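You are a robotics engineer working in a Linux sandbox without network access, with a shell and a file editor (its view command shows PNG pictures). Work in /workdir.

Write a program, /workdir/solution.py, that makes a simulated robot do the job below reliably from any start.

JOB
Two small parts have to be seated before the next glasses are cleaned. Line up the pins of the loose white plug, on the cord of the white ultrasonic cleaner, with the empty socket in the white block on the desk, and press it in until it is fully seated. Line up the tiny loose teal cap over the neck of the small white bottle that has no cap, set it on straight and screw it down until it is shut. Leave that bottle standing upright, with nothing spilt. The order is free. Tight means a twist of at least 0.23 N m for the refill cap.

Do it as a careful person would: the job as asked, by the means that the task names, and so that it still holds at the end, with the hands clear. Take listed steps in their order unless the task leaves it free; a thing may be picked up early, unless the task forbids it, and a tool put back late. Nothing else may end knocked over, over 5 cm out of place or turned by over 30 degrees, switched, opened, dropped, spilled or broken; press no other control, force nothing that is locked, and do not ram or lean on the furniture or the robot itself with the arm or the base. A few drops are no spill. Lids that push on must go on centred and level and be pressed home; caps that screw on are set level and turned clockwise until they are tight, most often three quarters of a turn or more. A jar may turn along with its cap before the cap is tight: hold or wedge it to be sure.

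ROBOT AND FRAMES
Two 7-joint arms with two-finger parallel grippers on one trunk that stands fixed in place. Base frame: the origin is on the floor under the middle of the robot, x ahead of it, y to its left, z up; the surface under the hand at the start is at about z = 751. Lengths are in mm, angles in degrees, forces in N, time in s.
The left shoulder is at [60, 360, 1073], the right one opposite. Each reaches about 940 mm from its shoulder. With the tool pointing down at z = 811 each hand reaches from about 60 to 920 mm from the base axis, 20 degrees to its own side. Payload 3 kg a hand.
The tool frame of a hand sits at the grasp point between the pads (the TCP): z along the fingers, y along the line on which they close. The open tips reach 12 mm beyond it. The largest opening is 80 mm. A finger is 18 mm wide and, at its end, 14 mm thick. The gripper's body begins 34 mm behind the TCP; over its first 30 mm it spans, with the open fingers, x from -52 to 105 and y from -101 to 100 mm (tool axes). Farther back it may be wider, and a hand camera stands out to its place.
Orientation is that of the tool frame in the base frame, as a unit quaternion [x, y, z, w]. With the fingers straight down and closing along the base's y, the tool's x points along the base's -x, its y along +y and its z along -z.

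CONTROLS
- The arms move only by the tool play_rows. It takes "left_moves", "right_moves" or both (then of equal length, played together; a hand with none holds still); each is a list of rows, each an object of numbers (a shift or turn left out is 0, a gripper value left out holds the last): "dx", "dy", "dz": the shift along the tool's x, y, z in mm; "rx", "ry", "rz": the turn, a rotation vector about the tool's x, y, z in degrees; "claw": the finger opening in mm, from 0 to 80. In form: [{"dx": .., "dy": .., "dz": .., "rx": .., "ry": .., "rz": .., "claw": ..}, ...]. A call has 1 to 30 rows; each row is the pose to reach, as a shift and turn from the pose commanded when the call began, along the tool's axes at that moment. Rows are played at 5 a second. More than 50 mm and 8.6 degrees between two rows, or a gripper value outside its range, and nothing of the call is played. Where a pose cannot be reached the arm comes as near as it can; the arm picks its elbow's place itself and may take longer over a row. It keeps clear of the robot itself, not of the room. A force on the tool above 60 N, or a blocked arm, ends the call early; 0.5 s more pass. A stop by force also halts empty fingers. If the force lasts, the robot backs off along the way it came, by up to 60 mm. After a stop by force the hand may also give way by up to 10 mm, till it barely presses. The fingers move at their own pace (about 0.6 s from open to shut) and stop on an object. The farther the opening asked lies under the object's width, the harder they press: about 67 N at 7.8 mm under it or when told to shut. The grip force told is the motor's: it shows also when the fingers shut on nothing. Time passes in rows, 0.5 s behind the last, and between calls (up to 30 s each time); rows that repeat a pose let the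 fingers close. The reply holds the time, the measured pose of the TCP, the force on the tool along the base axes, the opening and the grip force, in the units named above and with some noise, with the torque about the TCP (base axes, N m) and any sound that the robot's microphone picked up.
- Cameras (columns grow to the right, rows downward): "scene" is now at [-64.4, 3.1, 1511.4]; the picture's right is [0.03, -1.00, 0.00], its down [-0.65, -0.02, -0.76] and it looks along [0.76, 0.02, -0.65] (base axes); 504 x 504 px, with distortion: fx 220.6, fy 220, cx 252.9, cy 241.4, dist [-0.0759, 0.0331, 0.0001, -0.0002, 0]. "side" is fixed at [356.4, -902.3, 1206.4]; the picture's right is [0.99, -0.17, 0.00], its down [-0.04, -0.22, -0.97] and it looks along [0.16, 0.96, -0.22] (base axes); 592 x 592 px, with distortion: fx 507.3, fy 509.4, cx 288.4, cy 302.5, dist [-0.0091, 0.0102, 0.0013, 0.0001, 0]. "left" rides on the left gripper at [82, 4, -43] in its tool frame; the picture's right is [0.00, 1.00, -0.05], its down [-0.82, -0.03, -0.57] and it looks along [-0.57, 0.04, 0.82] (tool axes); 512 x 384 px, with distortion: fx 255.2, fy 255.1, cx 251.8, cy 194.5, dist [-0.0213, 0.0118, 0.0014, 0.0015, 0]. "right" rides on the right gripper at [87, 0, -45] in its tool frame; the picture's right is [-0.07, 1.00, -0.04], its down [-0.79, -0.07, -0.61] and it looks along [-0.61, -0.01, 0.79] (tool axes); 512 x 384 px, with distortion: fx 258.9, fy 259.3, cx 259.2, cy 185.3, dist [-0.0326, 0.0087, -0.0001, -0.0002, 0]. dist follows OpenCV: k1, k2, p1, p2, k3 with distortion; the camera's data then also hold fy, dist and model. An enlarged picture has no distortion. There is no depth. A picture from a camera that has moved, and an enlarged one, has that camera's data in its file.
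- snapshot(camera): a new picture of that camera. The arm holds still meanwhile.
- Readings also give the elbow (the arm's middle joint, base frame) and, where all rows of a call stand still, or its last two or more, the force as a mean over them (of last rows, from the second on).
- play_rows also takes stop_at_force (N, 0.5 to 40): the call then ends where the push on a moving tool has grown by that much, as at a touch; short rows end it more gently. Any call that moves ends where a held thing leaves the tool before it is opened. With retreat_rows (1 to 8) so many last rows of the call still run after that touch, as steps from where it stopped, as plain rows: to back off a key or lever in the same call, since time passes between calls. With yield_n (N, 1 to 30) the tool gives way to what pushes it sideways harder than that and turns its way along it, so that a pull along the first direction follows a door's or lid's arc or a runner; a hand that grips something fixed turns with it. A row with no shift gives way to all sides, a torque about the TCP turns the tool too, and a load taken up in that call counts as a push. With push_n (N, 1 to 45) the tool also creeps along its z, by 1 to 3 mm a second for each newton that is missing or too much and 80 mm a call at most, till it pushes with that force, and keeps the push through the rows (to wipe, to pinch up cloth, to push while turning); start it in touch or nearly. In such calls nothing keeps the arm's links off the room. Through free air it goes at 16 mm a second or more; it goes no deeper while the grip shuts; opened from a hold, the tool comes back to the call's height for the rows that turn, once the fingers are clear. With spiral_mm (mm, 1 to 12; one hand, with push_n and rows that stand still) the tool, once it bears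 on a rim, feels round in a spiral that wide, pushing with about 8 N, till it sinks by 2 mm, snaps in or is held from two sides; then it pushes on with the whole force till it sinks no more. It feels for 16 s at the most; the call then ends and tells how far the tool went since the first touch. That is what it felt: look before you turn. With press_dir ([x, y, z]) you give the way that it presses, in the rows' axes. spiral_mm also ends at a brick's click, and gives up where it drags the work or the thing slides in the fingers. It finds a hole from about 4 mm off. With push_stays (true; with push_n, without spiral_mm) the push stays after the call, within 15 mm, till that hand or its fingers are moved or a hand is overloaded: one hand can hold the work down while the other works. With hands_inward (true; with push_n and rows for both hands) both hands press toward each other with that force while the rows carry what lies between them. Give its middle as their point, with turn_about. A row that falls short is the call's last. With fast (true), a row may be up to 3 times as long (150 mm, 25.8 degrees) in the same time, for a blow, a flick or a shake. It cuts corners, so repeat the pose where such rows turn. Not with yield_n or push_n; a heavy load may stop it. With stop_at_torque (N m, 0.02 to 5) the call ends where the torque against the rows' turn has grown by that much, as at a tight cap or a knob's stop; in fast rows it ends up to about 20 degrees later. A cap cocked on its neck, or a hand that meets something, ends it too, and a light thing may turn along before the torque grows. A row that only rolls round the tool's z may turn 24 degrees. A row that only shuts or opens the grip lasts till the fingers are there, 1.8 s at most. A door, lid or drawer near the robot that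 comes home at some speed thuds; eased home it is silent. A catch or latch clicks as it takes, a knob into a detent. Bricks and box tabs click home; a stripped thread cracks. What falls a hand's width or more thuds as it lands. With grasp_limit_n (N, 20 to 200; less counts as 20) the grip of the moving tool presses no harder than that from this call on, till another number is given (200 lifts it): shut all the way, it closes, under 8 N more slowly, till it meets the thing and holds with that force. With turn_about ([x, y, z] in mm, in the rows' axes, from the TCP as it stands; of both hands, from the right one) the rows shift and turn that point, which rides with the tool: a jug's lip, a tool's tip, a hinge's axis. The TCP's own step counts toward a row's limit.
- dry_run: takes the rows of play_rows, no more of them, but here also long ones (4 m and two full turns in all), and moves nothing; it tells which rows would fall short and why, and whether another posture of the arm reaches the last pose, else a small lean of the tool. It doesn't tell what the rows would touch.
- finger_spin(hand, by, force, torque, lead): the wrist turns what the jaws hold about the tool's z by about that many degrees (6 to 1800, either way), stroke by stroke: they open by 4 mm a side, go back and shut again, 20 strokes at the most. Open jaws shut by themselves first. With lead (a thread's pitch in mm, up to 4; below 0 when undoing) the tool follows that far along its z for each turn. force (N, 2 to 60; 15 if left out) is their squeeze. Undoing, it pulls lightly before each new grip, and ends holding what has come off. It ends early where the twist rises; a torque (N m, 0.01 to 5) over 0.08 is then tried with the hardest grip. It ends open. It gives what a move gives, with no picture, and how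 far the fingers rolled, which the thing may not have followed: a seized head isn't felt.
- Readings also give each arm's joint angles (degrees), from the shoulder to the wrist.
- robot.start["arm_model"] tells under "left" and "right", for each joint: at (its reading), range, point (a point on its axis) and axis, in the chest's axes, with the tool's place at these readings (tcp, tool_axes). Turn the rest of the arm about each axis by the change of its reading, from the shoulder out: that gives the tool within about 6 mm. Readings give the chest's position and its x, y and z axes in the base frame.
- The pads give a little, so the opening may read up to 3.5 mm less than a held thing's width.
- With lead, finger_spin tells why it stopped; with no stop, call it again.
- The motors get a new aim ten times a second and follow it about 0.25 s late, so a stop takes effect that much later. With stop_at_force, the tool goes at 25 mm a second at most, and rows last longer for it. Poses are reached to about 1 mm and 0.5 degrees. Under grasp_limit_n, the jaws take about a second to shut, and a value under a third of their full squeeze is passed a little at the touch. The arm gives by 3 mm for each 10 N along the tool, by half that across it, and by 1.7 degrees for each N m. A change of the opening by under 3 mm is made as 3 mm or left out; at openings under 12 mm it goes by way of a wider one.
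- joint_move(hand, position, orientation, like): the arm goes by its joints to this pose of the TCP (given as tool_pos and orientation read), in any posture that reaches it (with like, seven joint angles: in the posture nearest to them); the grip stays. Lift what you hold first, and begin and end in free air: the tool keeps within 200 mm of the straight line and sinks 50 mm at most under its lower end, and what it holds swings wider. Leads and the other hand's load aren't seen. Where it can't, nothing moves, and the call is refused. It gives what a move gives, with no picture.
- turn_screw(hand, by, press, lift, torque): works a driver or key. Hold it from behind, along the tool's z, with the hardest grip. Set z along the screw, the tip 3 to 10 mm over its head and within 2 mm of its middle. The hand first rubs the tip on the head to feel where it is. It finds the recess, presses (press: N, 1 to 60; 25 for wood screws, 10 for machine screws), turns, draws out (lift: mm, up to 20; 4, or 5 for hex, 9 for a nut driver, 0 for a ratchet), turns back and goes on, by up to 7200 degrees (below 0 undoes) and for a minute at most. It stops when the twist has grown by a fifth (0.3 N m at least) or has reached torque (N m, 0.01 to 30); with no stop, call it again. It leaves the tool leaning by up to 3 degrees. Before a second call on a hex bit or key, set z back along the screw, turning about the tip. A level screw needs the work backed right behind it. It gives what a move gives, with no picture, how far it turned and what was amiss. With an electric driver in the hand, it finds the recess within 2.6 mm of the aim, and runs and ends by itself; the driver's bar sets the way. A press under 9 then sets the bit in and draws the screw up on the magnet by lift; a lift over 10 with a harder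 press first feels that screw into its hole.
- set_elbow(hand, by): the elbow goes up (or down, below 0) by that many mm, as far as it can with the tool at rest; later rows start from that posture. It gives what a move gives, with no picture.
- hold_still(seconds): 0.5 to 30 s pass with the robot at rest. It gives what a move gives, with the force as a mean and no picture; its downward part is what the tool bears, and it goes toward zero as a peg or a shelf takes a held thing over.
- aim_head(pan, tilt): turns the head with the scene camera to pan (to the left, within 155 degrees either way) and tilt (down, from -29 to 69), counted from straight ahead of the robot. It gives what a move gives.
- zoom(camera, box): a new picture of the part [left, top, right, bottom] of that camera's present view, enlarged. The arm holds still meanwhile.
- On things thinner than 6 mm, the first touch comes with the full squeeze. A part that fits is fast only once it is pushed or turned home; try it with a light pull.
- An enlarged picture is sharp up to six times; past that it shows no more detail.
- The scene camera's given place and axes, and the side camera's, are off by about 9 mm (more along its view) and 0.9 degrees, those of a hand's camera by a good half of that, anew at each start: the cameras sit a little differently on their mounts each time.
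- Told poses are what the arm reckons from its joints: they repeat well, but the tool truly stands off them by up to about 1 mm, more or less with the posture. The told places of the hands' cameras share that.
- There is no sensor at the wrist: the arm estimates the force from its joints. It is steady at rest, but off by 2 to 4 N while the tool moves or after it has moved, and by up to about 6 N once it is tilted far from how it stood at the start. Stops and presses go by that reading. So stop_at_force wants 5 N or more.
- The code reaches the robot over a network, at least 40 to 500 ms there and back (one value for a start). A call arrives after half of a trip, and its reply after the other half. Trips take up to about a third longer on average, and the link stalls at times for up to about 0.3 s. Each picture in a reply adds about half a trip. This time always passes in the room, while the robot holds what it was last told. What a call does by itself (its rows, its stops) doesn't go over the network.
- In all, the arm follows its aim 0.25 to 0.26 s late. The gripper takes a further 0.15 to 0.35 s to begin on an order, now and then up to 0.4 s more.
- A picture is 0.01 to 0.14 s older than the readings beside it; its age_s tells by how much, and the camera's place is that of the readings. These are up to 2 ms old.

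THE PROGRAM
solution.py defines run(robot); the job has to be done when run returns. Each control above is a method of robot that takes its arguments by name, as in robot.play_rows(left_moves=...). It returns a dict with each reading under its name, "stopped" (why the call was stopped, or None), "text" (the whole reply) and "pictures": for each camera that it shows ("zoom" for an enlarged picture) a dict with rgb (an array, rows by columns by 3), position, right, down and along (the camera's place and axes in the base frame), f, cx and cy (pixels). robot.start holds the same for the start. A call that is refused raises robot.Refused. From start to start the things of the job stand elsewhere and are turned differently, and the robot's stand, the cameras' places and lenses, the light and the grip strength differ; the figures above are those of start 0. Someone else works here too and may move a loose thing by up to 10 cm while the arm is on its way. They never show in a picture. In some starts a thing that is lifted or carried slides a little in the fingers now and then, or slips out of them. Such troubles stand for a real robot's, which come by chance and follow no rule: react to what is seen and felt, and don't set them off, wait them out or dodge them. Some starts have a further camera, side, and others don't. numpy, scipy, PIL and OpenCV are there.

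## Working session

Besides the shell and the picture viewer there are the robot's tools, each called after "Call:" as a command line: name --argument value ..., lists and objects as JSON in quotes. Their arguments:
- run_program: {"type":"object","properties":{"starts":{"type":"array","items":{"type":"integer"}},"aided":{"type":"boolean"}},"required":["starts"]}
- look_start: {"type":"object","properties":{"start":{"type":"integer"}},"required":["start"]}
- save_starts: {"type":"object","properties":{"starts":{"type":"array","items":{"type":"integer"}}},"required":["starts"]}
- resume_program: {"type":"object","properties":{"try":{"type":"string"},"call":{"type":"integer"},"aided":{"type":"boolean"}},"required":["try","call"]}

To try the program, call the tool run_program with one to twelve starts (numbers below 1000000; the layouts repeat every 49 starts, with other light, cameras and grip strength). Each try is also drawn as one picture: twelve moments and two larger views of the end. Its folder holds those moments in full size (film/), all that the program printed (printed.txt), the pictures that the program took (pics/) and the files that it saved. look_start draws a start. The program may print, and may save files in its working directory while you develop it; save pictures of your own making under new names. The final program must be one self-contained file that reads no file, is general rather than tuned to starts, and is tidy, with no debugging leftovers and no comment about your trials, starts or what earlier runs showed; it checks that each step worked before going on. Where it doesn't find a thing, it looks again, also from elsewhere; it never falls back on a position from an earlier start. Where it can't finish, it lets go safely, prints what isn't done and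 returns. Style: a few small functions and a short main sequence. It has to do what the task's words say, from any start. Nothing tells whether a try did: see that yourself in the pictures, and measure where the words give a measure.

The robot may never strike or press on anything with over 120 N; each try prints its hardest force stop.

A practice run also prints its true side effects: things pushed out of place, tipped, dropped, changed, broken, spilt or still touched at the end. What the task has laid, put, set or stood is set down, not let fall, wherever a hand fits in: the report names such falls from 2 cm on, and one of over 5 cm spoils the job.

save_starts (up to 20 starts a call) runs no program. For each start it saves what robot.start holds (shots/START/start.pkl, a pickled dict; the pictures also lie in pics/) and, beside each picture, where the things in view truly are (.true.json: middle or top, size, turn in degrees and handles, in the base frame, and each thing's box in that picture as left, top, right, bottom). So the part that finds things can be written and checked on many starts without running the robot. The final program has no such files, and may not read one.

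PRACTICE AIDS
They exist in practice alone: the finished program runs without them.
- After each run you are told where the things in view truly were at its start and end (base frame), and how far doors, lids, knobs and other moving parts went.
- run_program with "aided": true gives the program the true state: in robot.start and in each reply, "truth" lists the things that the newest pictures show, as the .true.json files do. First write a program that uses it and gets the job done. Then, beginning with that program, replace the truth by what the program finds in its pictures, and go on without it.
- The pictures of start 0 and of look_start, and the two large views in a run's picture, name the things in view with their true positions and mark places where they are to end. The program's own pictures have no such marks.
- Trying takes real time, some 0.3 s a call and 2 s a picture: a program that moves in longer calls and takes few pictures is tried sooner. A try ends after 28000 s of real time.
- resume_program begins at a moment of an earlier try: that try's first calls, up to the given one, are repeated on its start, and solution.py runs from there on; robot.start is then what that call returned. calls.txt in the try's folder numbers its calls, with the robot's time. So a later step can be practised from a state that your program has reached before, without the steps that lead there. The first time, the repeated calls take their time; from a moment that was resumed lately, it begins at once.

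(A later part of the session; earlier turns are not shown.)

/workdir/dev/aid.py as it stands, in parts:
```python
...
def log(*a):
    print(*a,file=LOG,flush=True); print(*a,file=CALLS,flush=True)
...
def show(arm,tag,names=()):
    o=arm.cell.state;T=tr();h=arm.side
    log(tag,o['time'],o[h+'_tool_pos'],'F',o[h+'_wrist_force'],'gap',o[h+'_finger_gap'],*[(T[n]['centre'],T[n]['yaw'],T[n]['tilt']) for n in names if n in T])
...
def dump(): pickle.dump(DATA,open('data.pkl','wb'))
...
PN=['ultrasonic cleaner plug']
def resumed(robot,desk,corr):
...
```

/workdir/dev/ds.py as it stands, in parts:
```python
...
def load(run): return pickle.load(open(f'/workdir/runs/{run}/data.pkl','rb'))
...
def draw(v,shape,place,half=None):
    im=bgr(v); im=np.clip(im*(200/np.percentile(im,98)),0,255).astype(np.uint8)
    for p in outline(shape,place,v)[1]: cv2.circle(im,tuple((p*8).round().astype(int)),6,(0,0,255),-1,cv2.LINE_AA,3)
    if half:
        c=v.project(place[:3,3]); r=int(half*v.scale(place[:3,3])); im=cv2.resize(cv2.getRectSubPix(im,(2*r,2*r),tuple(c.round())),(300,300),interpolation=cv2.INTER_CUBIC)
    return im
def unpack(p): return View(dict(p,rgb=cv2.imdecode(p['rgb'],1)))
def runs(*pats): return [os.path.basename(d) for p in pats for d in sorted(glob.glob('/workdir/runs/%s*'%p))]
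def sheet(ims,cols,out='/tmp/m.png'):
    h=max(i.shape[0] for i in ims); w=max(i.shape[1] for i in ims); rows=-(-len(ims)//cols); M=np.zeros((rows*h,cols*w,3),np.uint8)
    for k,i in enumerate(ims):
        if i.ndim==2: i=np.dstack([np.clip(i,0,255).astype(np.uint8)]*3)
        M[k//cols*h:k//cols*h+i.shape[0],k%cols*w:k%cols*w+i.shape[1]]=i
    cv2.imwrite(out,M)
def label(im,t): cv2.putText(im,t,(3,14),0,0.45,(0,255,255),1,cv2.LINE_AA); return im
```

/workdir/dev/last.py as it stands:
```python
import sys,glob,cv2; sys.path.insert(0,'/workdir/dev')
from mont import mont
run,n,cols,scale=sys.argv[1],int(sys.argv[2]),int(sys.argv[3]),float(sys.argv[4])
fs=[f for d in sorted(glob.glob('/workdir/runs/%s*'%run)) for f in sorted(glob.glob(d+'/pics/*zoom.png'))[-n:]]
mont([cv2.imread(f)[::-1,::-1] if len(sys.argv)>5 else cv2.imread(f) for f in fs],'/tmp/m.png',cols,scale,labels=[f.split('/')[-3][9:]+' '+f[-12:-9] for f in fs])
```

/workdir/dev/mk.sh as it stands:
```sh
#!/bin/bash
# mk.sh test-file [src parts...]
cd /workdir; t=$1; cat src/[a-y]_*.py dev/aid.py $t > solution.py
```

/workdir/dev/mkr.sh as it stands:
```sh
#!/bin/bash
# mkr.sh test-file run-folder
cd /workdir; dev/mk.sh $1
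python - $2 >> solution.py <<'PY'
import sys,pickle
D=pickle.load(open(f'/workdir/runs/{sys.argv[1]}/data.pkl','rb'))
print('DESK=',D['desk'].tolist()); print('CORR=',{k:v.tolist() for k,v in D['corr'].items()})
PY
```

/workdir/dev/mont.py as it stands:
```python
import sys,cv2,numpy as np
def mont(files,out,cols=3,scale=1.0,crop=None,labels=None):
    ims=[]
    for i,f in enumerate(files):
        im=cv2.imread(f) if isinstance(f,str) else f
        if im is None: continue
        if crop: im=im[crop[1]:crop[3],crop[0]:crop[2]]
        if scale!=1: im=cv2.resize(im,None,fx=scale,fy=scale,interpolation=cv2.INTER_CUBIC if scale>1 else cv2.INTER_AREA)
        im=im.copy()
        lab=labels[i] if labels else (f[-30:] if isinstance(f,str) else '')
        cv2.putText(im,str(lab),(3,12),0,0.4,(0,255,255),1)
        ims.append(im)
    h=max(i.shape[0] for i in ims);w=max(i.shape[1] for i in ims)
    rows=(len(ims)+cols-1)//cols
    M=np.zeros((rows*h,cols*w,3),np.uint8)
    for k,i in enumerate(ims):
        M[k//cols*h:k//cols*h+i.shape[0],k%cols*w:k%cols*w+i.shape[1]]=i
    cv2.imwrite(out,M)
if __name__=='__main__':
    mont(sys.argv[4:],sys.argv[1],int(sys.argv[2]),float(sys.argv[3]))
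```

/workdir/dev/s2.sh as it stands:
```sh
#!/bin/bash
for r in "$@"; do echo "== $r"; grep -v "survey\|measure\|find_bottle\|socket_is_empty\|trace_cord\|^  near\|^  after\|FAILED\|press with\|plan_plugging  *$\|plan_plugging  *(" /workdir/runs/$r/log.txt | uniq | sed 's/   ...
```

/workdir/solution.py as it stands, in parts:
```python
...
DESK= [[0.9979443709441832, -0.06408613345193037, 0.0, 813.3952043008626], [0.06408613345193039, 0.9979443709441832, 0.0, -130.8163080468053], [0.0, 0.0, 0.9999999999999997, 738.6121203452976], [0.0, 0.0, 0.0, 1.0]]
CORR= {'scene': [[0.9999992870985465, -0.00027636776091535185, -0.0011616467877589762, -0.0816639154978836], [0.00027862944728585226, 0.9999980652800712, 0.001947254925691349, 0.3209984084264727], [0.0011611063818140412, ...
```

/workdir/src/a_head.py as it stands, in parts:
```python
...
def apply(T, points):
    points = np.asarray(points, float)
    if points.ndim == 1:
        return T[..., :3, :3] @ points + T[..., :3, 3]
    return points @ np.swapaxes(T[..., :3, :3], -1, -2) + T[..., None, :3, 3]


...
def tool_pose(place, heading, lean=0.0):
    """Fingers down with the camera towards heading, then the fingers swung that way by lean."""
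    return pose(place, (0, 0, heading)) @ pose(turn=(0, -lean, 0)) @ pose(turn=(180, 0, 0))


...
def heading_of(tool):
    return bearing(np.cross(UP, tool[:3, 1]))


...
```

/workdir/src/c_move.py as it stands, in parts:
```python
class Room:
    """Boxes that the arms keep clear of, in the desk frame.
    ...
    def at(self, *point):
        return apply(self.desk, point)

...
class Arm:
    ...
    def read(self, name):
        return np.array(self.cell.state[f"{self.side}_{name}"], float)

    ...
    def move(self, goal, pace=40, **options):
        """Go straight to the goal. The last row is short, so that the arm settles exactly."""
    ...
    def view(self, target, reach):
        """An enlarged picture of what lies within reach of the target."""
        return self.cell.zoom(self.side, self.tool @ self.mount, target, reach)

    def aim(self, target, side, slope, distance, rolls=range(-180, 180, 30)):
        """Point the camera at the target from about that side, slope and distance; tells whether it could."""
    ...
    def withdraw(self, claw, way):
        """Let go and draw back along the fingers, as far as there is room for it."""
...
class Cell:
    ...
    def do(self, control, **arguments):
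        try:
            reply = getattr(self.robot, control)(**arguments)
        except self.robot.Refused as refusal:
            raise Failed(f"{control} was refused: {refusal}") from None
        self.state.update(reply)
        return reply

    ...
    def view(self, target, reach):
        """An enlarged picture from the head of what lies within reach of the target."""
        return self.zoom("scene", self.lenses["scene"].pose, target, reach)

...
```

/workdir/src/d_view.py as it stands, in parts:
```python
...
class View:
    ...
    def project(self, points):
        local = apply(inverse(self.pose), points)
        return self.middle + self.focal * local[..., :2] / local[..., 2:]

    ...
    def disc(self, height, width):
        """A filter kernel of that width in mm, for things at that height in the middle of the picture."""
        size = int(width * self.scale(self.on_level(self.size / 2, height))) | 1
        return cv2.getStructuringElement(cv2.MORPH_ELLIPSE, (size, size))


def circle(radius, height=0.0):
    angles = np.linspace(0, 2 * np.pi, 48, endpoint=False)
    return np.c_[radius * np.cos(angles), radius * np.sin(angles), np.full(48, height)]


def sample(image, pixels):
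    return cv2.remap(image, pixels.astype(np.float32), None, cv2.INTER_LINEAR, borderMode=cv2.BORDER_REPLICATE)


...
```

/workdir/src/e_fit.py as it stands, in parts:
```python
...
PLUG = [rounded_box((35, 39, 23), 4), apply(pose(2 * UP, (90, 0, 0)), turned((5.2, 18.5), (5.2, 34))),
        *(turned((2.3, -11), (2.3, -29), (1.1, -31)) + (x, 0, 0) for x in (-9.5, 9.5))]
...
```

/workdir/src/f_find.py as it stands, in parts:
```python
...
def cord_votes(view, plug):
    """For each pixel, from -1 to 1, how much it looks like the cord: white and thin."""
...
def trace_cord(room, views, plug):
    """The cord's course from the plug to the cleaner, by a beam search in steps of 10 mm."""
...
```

View /tmp/m.png

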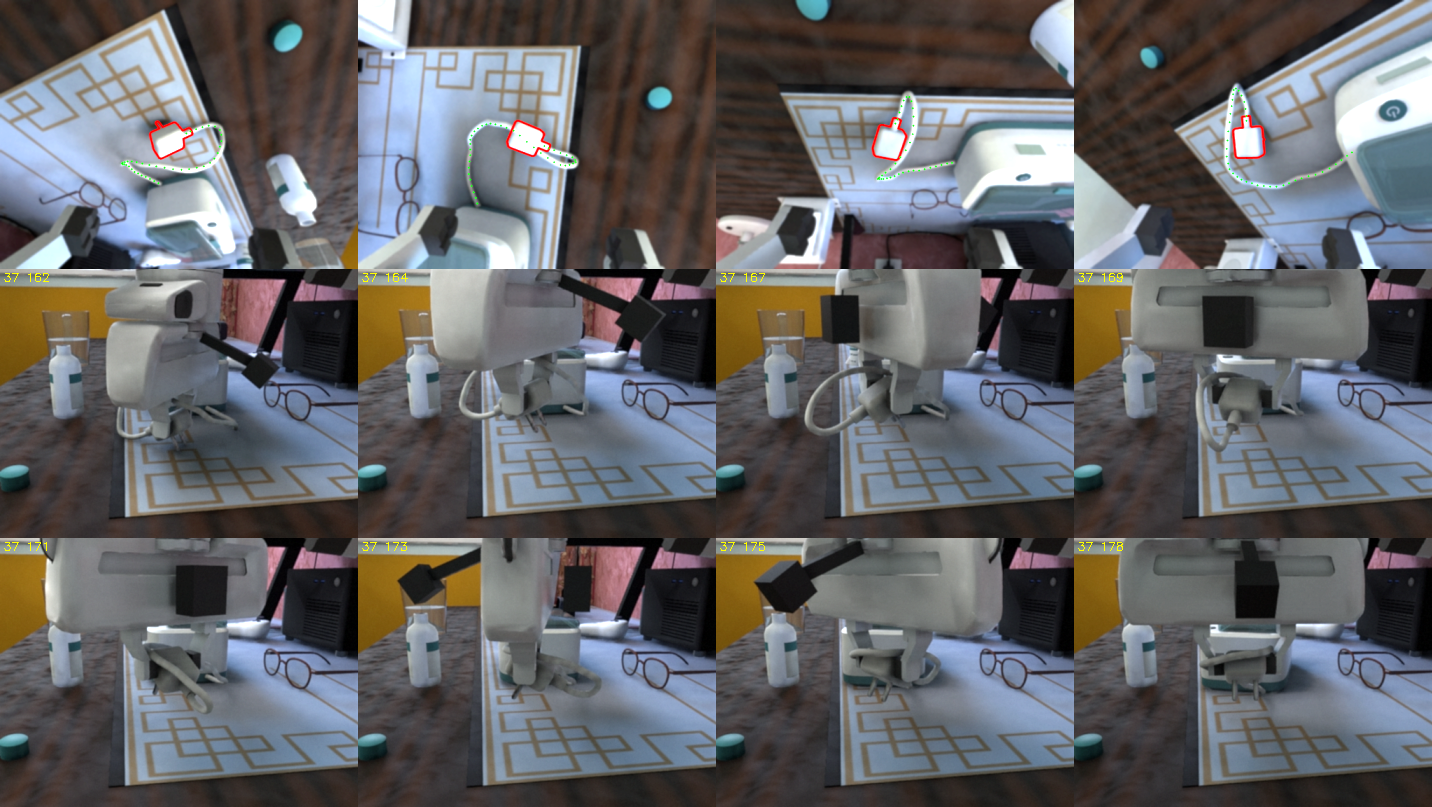

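```bash
cd /workdir && awk '/#99 /,/#109 /' runs/037_start0/long.txt | cut -c1-150; cat > dev/t4.py <<'E'
def run(robot):
    cell=resumed(robot,DESK,CORR); room=cell.room; arm=cell.left
    cell.right.aim(room.at(-210,150,70),265,20,350,(180,150,210,0))
    def shot(tag):
        cell.right.view(room.at(-210,150,70),130); show(arm,tag,PN)
    G=arm.tool
    def go(yaw,p):
        arm.move(tool_pose(room.at(*p),heading_of(G)+yaw),15); shot('%d %s'%(yaw,p))
    shot('start')
    for y in (0,-60,-120,-180,-235): go(y,(-240,110,85))
    go(y,(-240,110,50)); arm.withdraw(60,75); shot('')
    cell.do('aim_head',pan=120,tilt=0)
E
dev/mkr.sh dev/t4.py 037_start0;  dev/s2.sh 037_start1 037_start33 037_start13 037_start20 | grep -v "confirm\|^ press\|^ #"
```

```text
   #99 play_ l 128.9 [593.5, -24.6, 800.5] F [-1.0, 2.6, 0.1] Tz -0.14 0.05 gap 60.0 0.2 [ 58.  48. -18.  93. -27.  53.  98.]  
   #100 play_ l 130.6 [593.7, -24.5, 800.6] F [-0.9, 3.3, -0.2] Tz -0.16 0.05 gap 39.0 67.2 [ 58.  48. -18.  93. -27.  54.  98.]  
   #101 play_ l 131.8 [593.8, -25.1, 819.8] F [-0.2, 1.0, -0.3] Tz -0.21 0.06 gap 39.0 67.4 [ 59.  46. -18.  94. -27.  54.  97.]  
   #102 play_ l 133.7 [588.1, -104.9, 836.6] F [-1.8, 2.6, 0.5] Tz -0.08 0.09 gap 39.0 66.6 [41. 44.  0. 89. -1. 47. 80.]  
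   #103 play_ l 136.6 [586.8, -106.4, 835.2] F [-2.4, 2.7, 0.0] Tz 0.04 0.12 gap 39.1 67.2 [ 29.  45.  15.  89. -14.  48.   9.]  
   #104 play_ l 139.4 [587.9, -105.4, 836.7] F [0.3, 3.5, -0.6] Tz 0.01 0.12 gap 39.1 67.4 [ 19.  48.  28.  88. -27.  51. -62.]  
   #105 play_ l 142.2 [587.6, -105.4, 836.2] F [0.2, 4.1, 0.0] Tz -0.07 0.03 gap 39.1 67.8 [  10.   53.   40.   88.  -39.   54. -134.]  
   #106 play_ l 143.1 [587.5, -106.1, 828.2] F [0.6, 3.0, -0.7] Tz 0.16 0.04 gap 39.1 66.6 [  10.   54.   40.   87.  -39.   54. -134.]  
   #107 play_ l 144.9 [586.7, -106.3, 806.3] F [-1.2, 3.2, 5.1] Tz 0.08 0.03 gap 39.1 67.2 [  11.   56.   38.   86.  -40.   53. -133.] {'stop_at_force
   #108 play_ l 146.5 [586.5, -106.3, 806.3] F [-0.6, 3.0, 0.7] Tz 0.04 0.03 gap 60.1 0.0 [  11.   56.   38.   86.  -40.   53. -133.]  
   #109 play_ l 148.5 [586.5, -105.9, 879.2] F [-3.8, 1.0, -0.2] Tz -0.17 0.04 gap 60.1 0.0 [   9.   49.   42.   87.  -36.   58. -135.]  
== 037_start1
#85 fit_plug Fit(1.05 [866.1 -31.3 773.7] z[ 0.5 -0.04 0.87] h83) 4 
#90 unwinding 8.69 off 11 score 5 
#90 plan_shifting 
#90 plan_dragging Plan(0.58 right [ 25. 42. -2. 98. -14. 22. 32.] [578.7 -43.2 843.7] z[ 0.12 -0.32 -0.94] h111) 
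TROUBLE plug_in the fingers missed what they should take
#138 fit_plug Fit(1.05 [866.2 -31.3 773.6] z[ 0.5 -0.04 0.87] h83) 4 
#143 unwinding 8.76 off -17 score -8 
#143 plan_shifting 
#143 plan_dragging Plan(0.69 right [ 46. 50. -30. 101. -37. -3. -109.] [573.5 -55.8 823.4] z[ 0.18 -0.62 -0.77] h-74) 
#162 drag_plug 
#186 fit_plug Fit(1.11 [ 688.8 -174. 773.8] z[ 0.29 -0.4 0.87] h-154) 4 
#190 unwinding -113.85 off 117 score 87 
#190 plan_plugging Plan(2.19 right [ 21. 37. 2. 99. -30. 51. -75.] [ 833.6 -241.7 830.3] z[ 0.64 0.02 -0.77] h-178) 
 in hand 0.96 [-0.2 0.66 -0.66] [-2.52 -0.02 0.32]
 touch 10.0 400.4 [822.8, -241.6, 829.5] F [0.7, 2.5, 0.9] gap 36.0 ([837.0, -241.0, 824.0], -89.0, 92)
 in 6.8 402.1 [826.0, -241.5, 829.9] F [-9.0, 3.3, 2.9] gap 36.0 ([840.0, -241.0, 824.0], -89.0, 92)
#224 insert_plug 
 touch 9.4 423.2 [803.6, -238.7, 826.6] F [-3.7, 2.2, 4.6] gap 0.0 ([840.0, -241.0, 824.0], -90.0, 91)
#235 press_plug 
CLEANER moved [-9. -6. 0.]
END 447.7
== 037_start33
#81 fit_plug Fit(1.07 [860.6 47.2 771.3] z[-0.2 0.05 0.98] h65) 3 
#87 unwinding 24.63 off 2 score 24 
#87 plan_shifting 
#87 plan_dragging Plan(1.57 right [ 49. 35. -19. 113. -1. -5. 18.] [535.3 83.6 913. ] z[ 0.39 -0.51 -0.77] h128) 
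#104 drag_plug 
#131 fit_plug Fit(1.12 [750.4 -54. 771.5] z[-0.07 0.17 0.98] h22) 4 
#136 unwinding 67.91 off 23 score 1 
#136 plan_shifting Plan(-4.58 left [ 56. 52. -18. 89. -80. 40. -37.] [566.1 -90.5 836.4] z[ 0.17 0.75 -0.64] h77) 
#165 shift_plug 
#189 fit_plug Fit(1.14 [614.6 -27.4 765. ] z[0.85 0.18 0.49] h17) 4 
#194 unwinding 72.87 off -33 score 38 
#194 plan_shifting Plan(-1.00 left [ 27. 44. 13. 85. -16. 60. -117.] [563.2 -89.7 836.4] z[ 0.21 0.74 -0.64] h74) 
#222 shift_plug 
#246 fit_plug Fit(1.09 [615.2 -39.4 765.5] z[0.83 0.26 0.49] h22) 4 
#251 unwinding 67.98 off 134 score 34 
#251 plan_shifting Plan(-0.96 left [ 28. 45. 12. 82. -14. 62. -113.] [566. -90.5 836.4] z[ 0.17 0.75 -0.64] h77) 
#280 shift_plug 
#304 fit_plug Fit(1.12 [609.4 -25.6 766.2] z[0.82 0.17 0.54] h20) 4 
#309 unwinding 69.82 off -34 score 38 
#309 plan_shifting Plan(-0.98 left [ 32. 44. 9. 84. -18. 63. -112.] [565. -90.2 836.4] z[ 0.18 0.74 -0.64] h76) 
#336 shift_plug 
#360 fit_plug Fit(1.20 [626.1 -64.2 769.1] z[-0.12 0.44 0.89] h15) 4 
#365 unwinding 74.95 off 62 score 58 
#365 plan_plugging Plan(2.44 right [ 13. 34. 16. 107. -15. 42. -67.] [ 800.9 -144.5 823.4] z[ 0.9 -0. -0.44] h-0) 
 in hand 0.98 [ 0.24 -0.44 1.44] [-0.88 0.23 -0.25]
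 touch 7.5 634.1 [794.8, -144.5, 824.0] F [-5.1, -1.6, 2.2] gap 36.0 ([809.0, -145.0, 820.0], -90.0, 91)
 in 5.8 635.1 [796.5, -144.5, 824.0] F [-8.0, -2.8, 2.1] gap 36.0 ([811.0, -145.0, 820.0], -90.0, 91)
#399 insert_plug 
 touch 5.0 654.1 [776.8, -143.7, 821.4] F [1.2, -1.5, 4.0] gap 0.0 ([811.0, -145.0, 820.0], -91.0, 90)
#408 press_plug 
CLEANER moved [-8. -2. 0.]
END 673.9
== 037_start13
#81 fit_plug Fit(1.18 [742.7 -59. 770.2] z[-0.3 -0.34 0.89] h137) 4 
#86 unwinding 310.26 off -10 score 59 
#86 plan_plugging Plan(-1.70 right [ 37. 52. -19. 75. 20. 56. 110.] [ 878.5 -229.1 824.4] z[ 0.9 -0.05 -0.44] h-3) 
#86 unwinding 310.26 off -10 score 59 
#86 plan_shifting Plan(-2.31 right [ 44. 38. -19. 114. -2. -2. 82.] [ 706.7 -120.1 871.4] z[ 0. -0. -1.] h43) (6s)
TROUBLE plug_in what the hand carried slipped out or got caught
#142 fit_plug Fit(1.19 [704.1 -67. 770.3] z[ 0.22 -0.39 0.9 ] h-151) 4 
#147 unwinding 237.87 off 2 score 61 
#147 plan_plugging Plan(2.65 right [ 26. 43. 1. 89. -11. 49. 95.] [ 879. -229.1 825.2] z[ 0.83 -0.04 -0.56] h-3) (6s)
TROUBLE plug_in what the hand carried slipped out or got caught
#199 fit_plug Fit(1.20 [702.7 -71. 770.3] z[ 0.24 -0.38 0.89] h-148) 4 
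#204 unwinding 234.91 off 3 score 45 
#204 plan_plugging Plan(2.91 right [ 30. 40. -2. 96. -20. 41. 86.] [ 879.6 -229.2 826. ] z[ 0.74 -0.04 -0.67] h-3) (6s)
 in hand 0.94 [ 0.18 -1.16 1.6 ] [ 2.95 -0.69 -0.17]
 touch 17.9 306.0 [863.7, -226.7, 827.7] F [-2.4, -0.7, -0.6] gap 36.6 ([877.0, -228.0, 820.0], -95.0, 88)
 spiral 6.2 309.5 [875.4, -227.7, 829.4] F [-2.0, -0.2, -1.3] gap 36.6 ([889.0, -229.0, 822.0], -95.0, 88)
 in 6.2 310.2 [875.4, -227.7, 829.5] F [-9.4, -1.1, 0.4] gap 36.6 ([889.0, -229.0, 822.0], -95.0, 88)
#235 insert_plug 
 touch 5.3 328.9 [854.1, -228.5, 822.3] F [-2.3, -1.6, 0.6] gap 0.0 ([890.0, -229.0, 821.0], -95.0, 90)
#247 press_plug 
CLEANER moved [0. 0. 0.]
END 351.0
== 037_start20
#77 fit_plug Fit(1.20 [670.2 -85.6 779.6] z[-0.06 -0.24 0.97] h-20) 4 
#82 unwinding -253.43 off -45 score 59 
#82 plan_plugging Plan(0.99 right [ -27. 54. 31. 122. -60. -30. -185.] [ 872.2 -233.4 832.7] z[ 0.74 -0.05 -0.67] h176) 
 in hand 0.92 [ 0.78 -0.74 2.49] [-2.04 0.06 -0.14]
 touch 9.3 169.1 [865.3, -233.0, 832.7] F [1.7, 0.9, 0.5] gap 36.0 ([880.0, -234.0, 828.0], -93.0, 91)
 in 9.2 170.6 [865.4, -233.0, 832.8] F [-12.7, -0.2, 3.5] gap 36.0 ([880.0, -234.0, 828.0], -93.0, 91)
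#117 insert_plug 
 touch 6.5 190.4 [845.6, -231.6, 829.1] F [-0.9, -1.1, 4.4] gap 0.0 ([880.0, -234.0, 829.0], -93.0, 89)
#128 press_plug 
CLEANER moved [0. 0. 0.]
END 210.1
```

Call:
resume_program --try "037_start0" --call 100 --aided true

```text
start 0: the program ran to its end; ended at 155 s after 23 calls; force stops 0; side effects: none; picture: runs/039_start0/film.png
truly, at the start (base frame, mm): ultrasonic cleaner plug middle [597.0, -12.0, 773.0], turned -139.0 degrees; socket middle [845.0, -198.0, 831.0], turned -86.0 degrees; refill bottle middle [306.0, 183.0, 803.0], turned 168.0 degrees; cleaner lid middle [633.0, 183.0, 845.0], turned to -0.0 degrees (shut 0.0, open 98.0); keyboard middle [834.0, 110.0, 1041.0], turned -95.0 degrees; cleaner start button middle [576.0, 119.0, 835.0], slid to -0.0 (shut 0.0, open 2.0); refill cap middle [555.0, 468.0, 852.0], turned -111.0 degrees; ultrasonic cleaner middle [622.0, 183.0, 794.0], turned -86.0 degrees; ultrasonic cleaner cord middle [656.0, 1.0, 804.0]; refill cap middle [455.0, -96.0, 759.0], turned -89.0 degrees
truly, at the end (base frame, mm): ultrasonic cleaner plug middle [582.0, -32.0, 773.0], turned 88.0 degrees; socket middle [845.0, -198.0, 831.0], turned -86.0 degrees; refill bottle middle [306.0, 183.0, 803.0], turned 168.0 degrees; ultrasonic cleaner cord middle [627.0, -30.0, 790.0]; refill cap middle [455.0, -96.0, 759.0], turned -89.0 degrees; cleaner start button middle [576.0, 119.0, 835.0], slid to -0.0 (shut 0.0, open 2.0); reading glasses middle [771.0, 93.0, 776.0], turned -78.0 degrees; cleaner lid middle [633.0, 183.0, 845.0], turned to -0.0 degrees (shut 0.0, open 98.0); ultrasonic cleaner middle [622.0, 183.0, 794.0], turned -86.0 degrees; reading glasses left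 temple middle [873.0, 46.0, 775.0], turned to 0.0 degrees (shut 84.0, open 0.0); keyboard middle [834.0, 110.0, 1041.0], turned -95.0 degrees; top pedestal drawer middle [527.0, -225.0, 506.0], slid to 0.0 (shut 0.0, open 455.0); reading glasses right temple middle [846.0, 177.0, 775.0], turned to 0.0 degrees (shut 88.0, open 0.0)
truly, parts that move: cleaner lid turns from 0 (shut) to 98 (open) degrees: -0 at the start, -0 to -0 on the way, -0 at the end; cleaner start button slides from 0 (shut) to 2 (open) mm: -0 at the start, -0 to -0 on the way, -0 at the end; reading glasses left temple turns from 84 (shut) to 0 (open) degrees: 0 at the start, 0 to 0 on the way, 0 at the end; desk lamp switch slides from 0 (shut) to 2 (open) mm: -0 at the start, -0 to -0 on the way, -0 at the end; reading glasses right temple turns from 88 (shut) to 0 (open) degrees: 0 at the start, 0 to 0 on the way, 0 at the end; monitor screen turns from 0 (shut) to 15 (open) degrees: -0 at the start, -0 to -0 on the way, -0 at the end; top pedestal drawer slides from 0 (shut) to 455 (open) mm: 0 at the start, 0 to 0 on the way, 0 at the end
```

```bash
cd /workdir && python dev/last.py 039 8 4 0.7 flip; python -c "
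import cv2,numpy as np
b=cv2.imread('/tmp/m.png');cv2.imwrite('/tmp/m.png',np.clip(b*1.4,0,255).astype('uint8'))"
```

```text
(no output)
```

View /tmp/m.png

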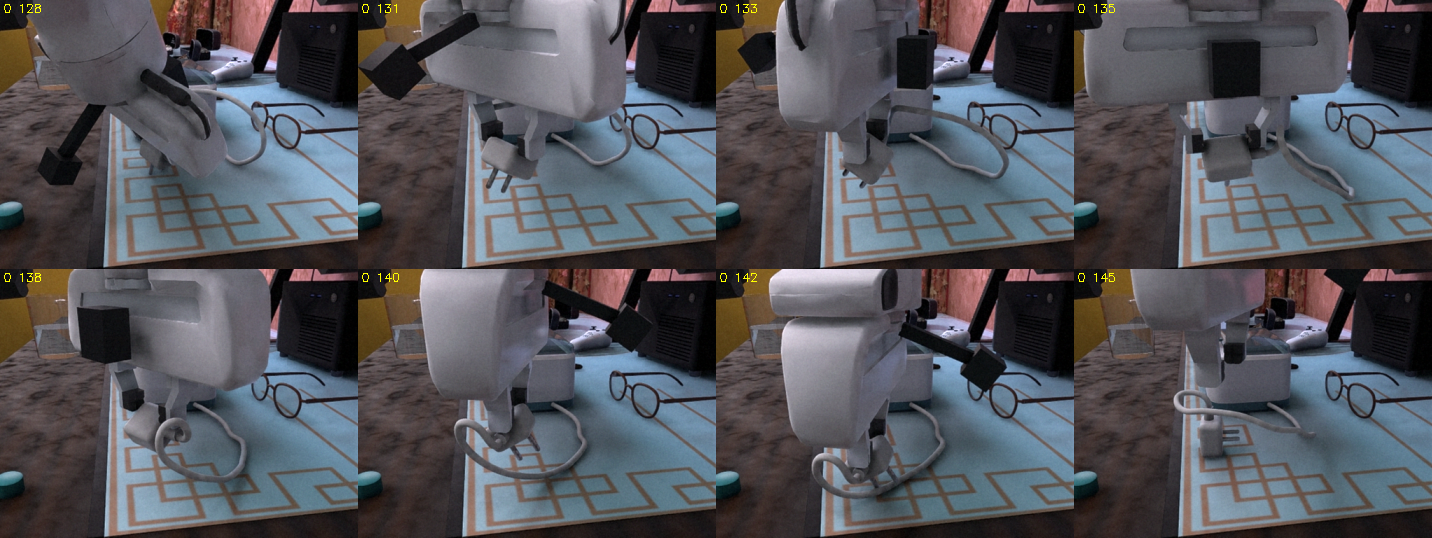

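```bash
cd /workdir && cat > /tmp/v.py <<'E'
exec(open('/workdir/dev/ds.py').read())
ims=[]
for a in sys.argv[1:]:
    r,i=a.split(':'); D=load(r); e=D['cord'][int(i)]; row=[]; votes=[]
    for p in e['views']:
        v=unpack(p); im=draw(v,PLUG,e['plug'])
        for q in v.project(e['r'])[::3]: cv2.circle(im,tuple(q.round().astype(int)),2,(0,255,0),-1)
        row.append(cv2.resize(im,(320,240),interpolation=cv2.INTER_AREA)); votes.append(cv2.resize(cord_votes(v,e['plug'])*127+128,(320,240),interpolation=cv2.INTER_AREA))
    pad=[np.zeros((240,320),np.uint8)]*(4-len(row)); ims+=row+pad+votes+pad
sheet(ims,4)
E
python /tmp/v.py 037_start1:0 037_start33:1
```

```text
(no output)
```

View /tmp/m.png

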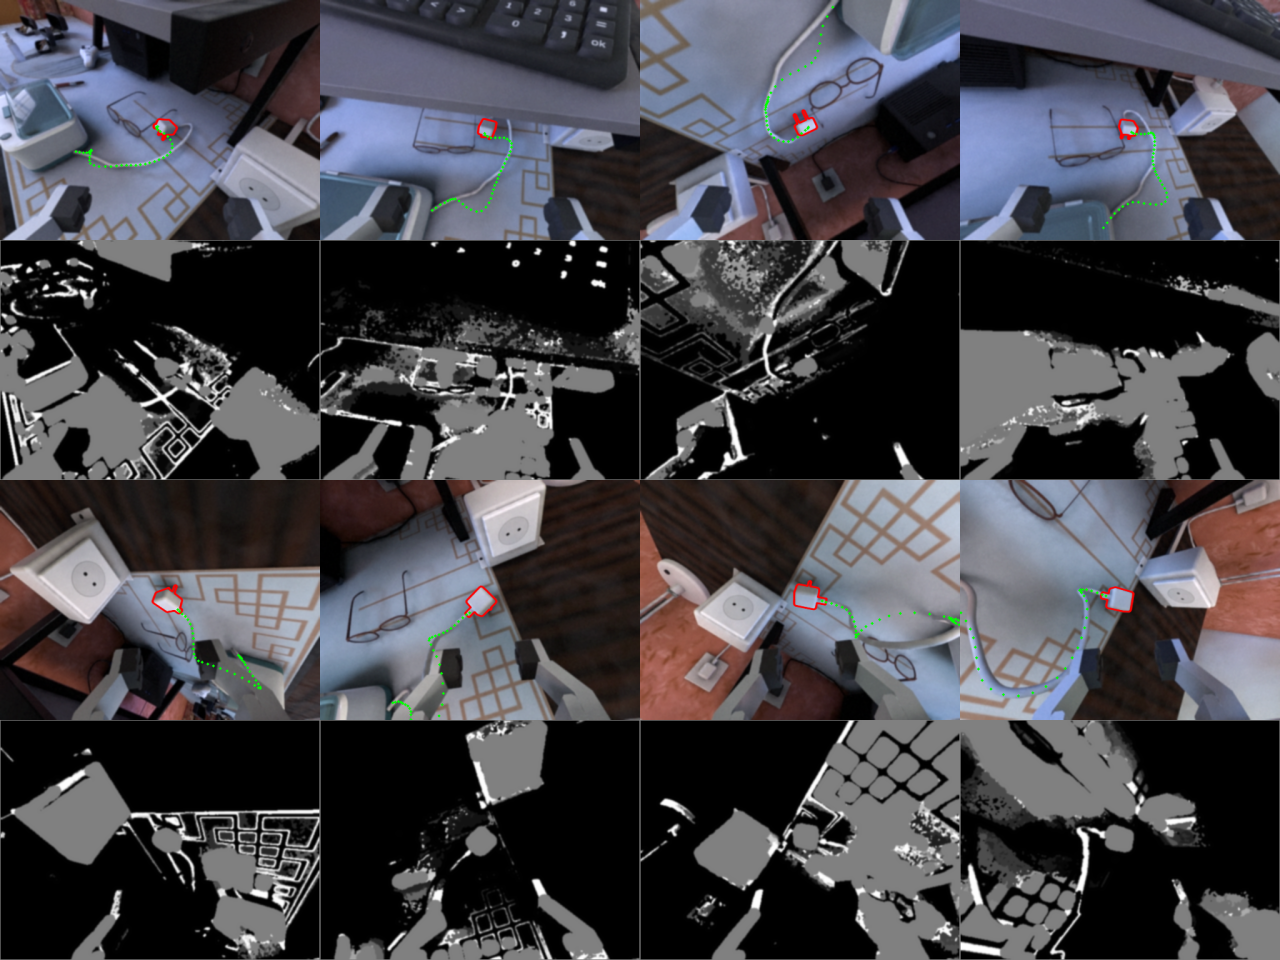

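```bash
cd /workdir && cat > /tmp/c.py <<'E'
exec(open('/workdir/dev/ds.py').read())
import re
pos=[];neg=[];recs=[]
for r in runs('029','030','036','037'):
    D=load(r); k=int(r.split('start')[1])%49
    sc=[float(x) for x in re.findall(r'trace_cord.*\n(?:.*\n)??.*score (-?\d+)',open(f'/workdir/runs/{r}/log.txt').read())]
    for i,e in enumerate(D.get('cord',[])[:3]):
        c=e['r']; good=i<len(sc) and sc[i]>45; plug=e['plug']
        if r<'036':
            if i: continue
            P,c=pickle.load(open(f'/workdir/dev/cord{k}.pkl','rb')); c=apply(D['desk'],c); plug=D['desk']@P; good=True
        recs.append(dict(name=f'{r}:{i}',views=e['views'],plug=plug,cord=c,desk=D['desk'],good=good))
pickle.dump(recs,open('/tmp/recs.pkl','wb')); print(len(recs),sum(r['good'] for r in recs))
ims=[]
for e in recs:
    if not e['good'] or not e['name'].endswith(':0'): continue
    P=[];N=[]
    for p in e['views']:
        v=unpack(p); k=len(v.disc(e['plug'][2,3],36)); bg=cv2.medianBlur(v.rgb.astype(np.uint8),k).astype(np.float32)
        d=np.log(v.rgb+10)-np.log(bg+10); px=v.project(e['cord']); ok=((px>0)&(px<(511,250))).all(1); px=px[ok]
        if not len(px): continue
        P.append(sample(d,px[None])[0]); m=np.zeros(d.shape[:2],np.uint8); cv2.polylines(m,[v.project(e['cord']).astype(np.int32)],False,1,15)
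        mat=np.zeros_like(m); cv2.fillConvexPoly(mat,v.project(apply(e['desk'],[(-260,70,0),(-60,70,0),(-60,230,0),(-260,230,0)])).astype(np.int32),1); mat[250:]=0
        cv2.circle(m,tuple(v.project(e['plug'][:3,3]).astype(int)),35,1,-1)
        N.append(d[(m==0)&(mat>0)][::7])
    P=np.concatenate(P);N=np.concatenate(N)
    for f in (lambda d:(d[:,0]-d[:,1],d[:,1]-d[:,2]),lambda d:(d[:,0]-d[:,2],d[:,1])):
        im=np.zeros((160,160,3),np.uint8); im[80]=im[:,60]=60
        for d,c in ((N,(0,128,255)),(P,(255,255,255))):
            x,y=f(d); im[np.clip(80-y*120,0,159).astype(int),np.clip(60+x*120,0,159).astype(int)]=c
        ims.append(label(im,e['name'][9:-2]))
sheet(ims,8)
E
python /tmp/c.py
```

```text
44 34
```

View /tmp/m.png

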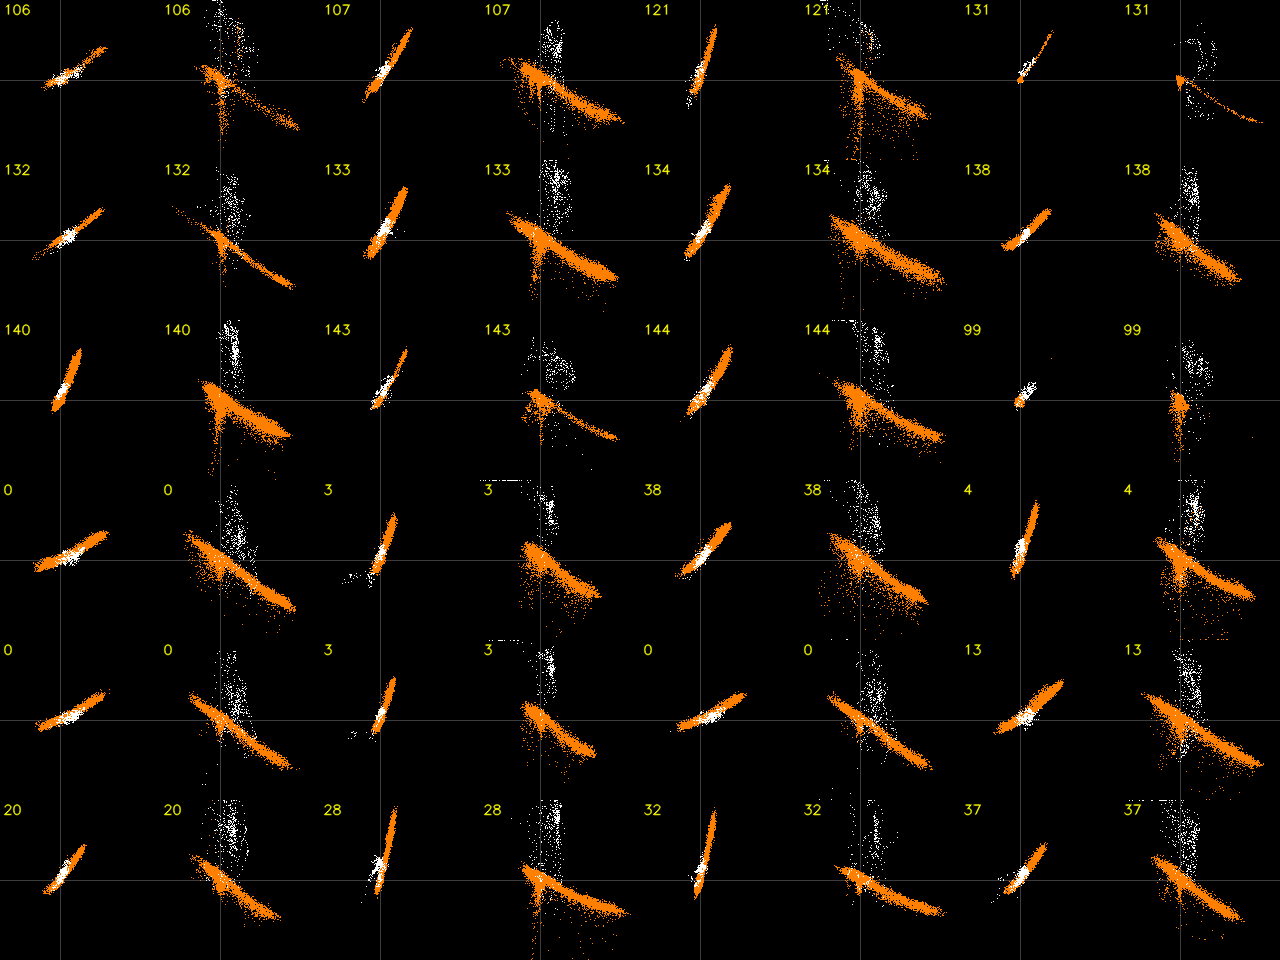

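```bash
cd /workdir && cat > /tmp/c.py <<'E'
exec(open('/workdir/dev/ds.py').read())
def cord_votes(view, plug):
    signal = np.log(view.rgb + 0.4 * view.rgb.mean()) @ np.float32((0.55, 1, -0.55))
    ridge = cv2.morphologyEx(signal, cv2.MORPH_TOPHAT, view.disc(plug[2, 3], 14))
    vote = np.tanh(ridge / 0.12 - 0.8)
    vote[[0, -1]] = vote[:, [0, -1]] = 0
    return vote
recs={r['name']:r for r in pickle.load(open('/tmp/recs.pkl','rb'))}
ims=[]
for n in sys.argv[1:]:
    e=recs[n]; room=Room(); room.desk=e['desk']; V=[unpack(p) for p in e['views']]; c=trace_cord(room,V,e['plug']); print(n,trace_cord.score)
    for v in V:
        im=np.dstack([cord_votes(v,e['plug'])*127+128]*3).astype(np.uint8)
        for q in v.project(c)[::3]: cv2.circle(im,tuple(q.round().astype(int)),2,(0,0,255),-1)
        ims.append(cv2.resize(im,(320,240),interpolation=cv2.INTER_AREA))
    ims+=[np.zeros((240,320),np.uint8)]*(4-len(V))
sheet(ims,4)
E
python /tmp/c.py 037_start1:0 037_start33:1 037_start33:2 036_start38:0
```

```text
037_start1:0 38.40072657949886
037_start33:1 -15.39185184238145
037_start33:2 72.06454168136563
036_start38:0 110.08540982481405
```

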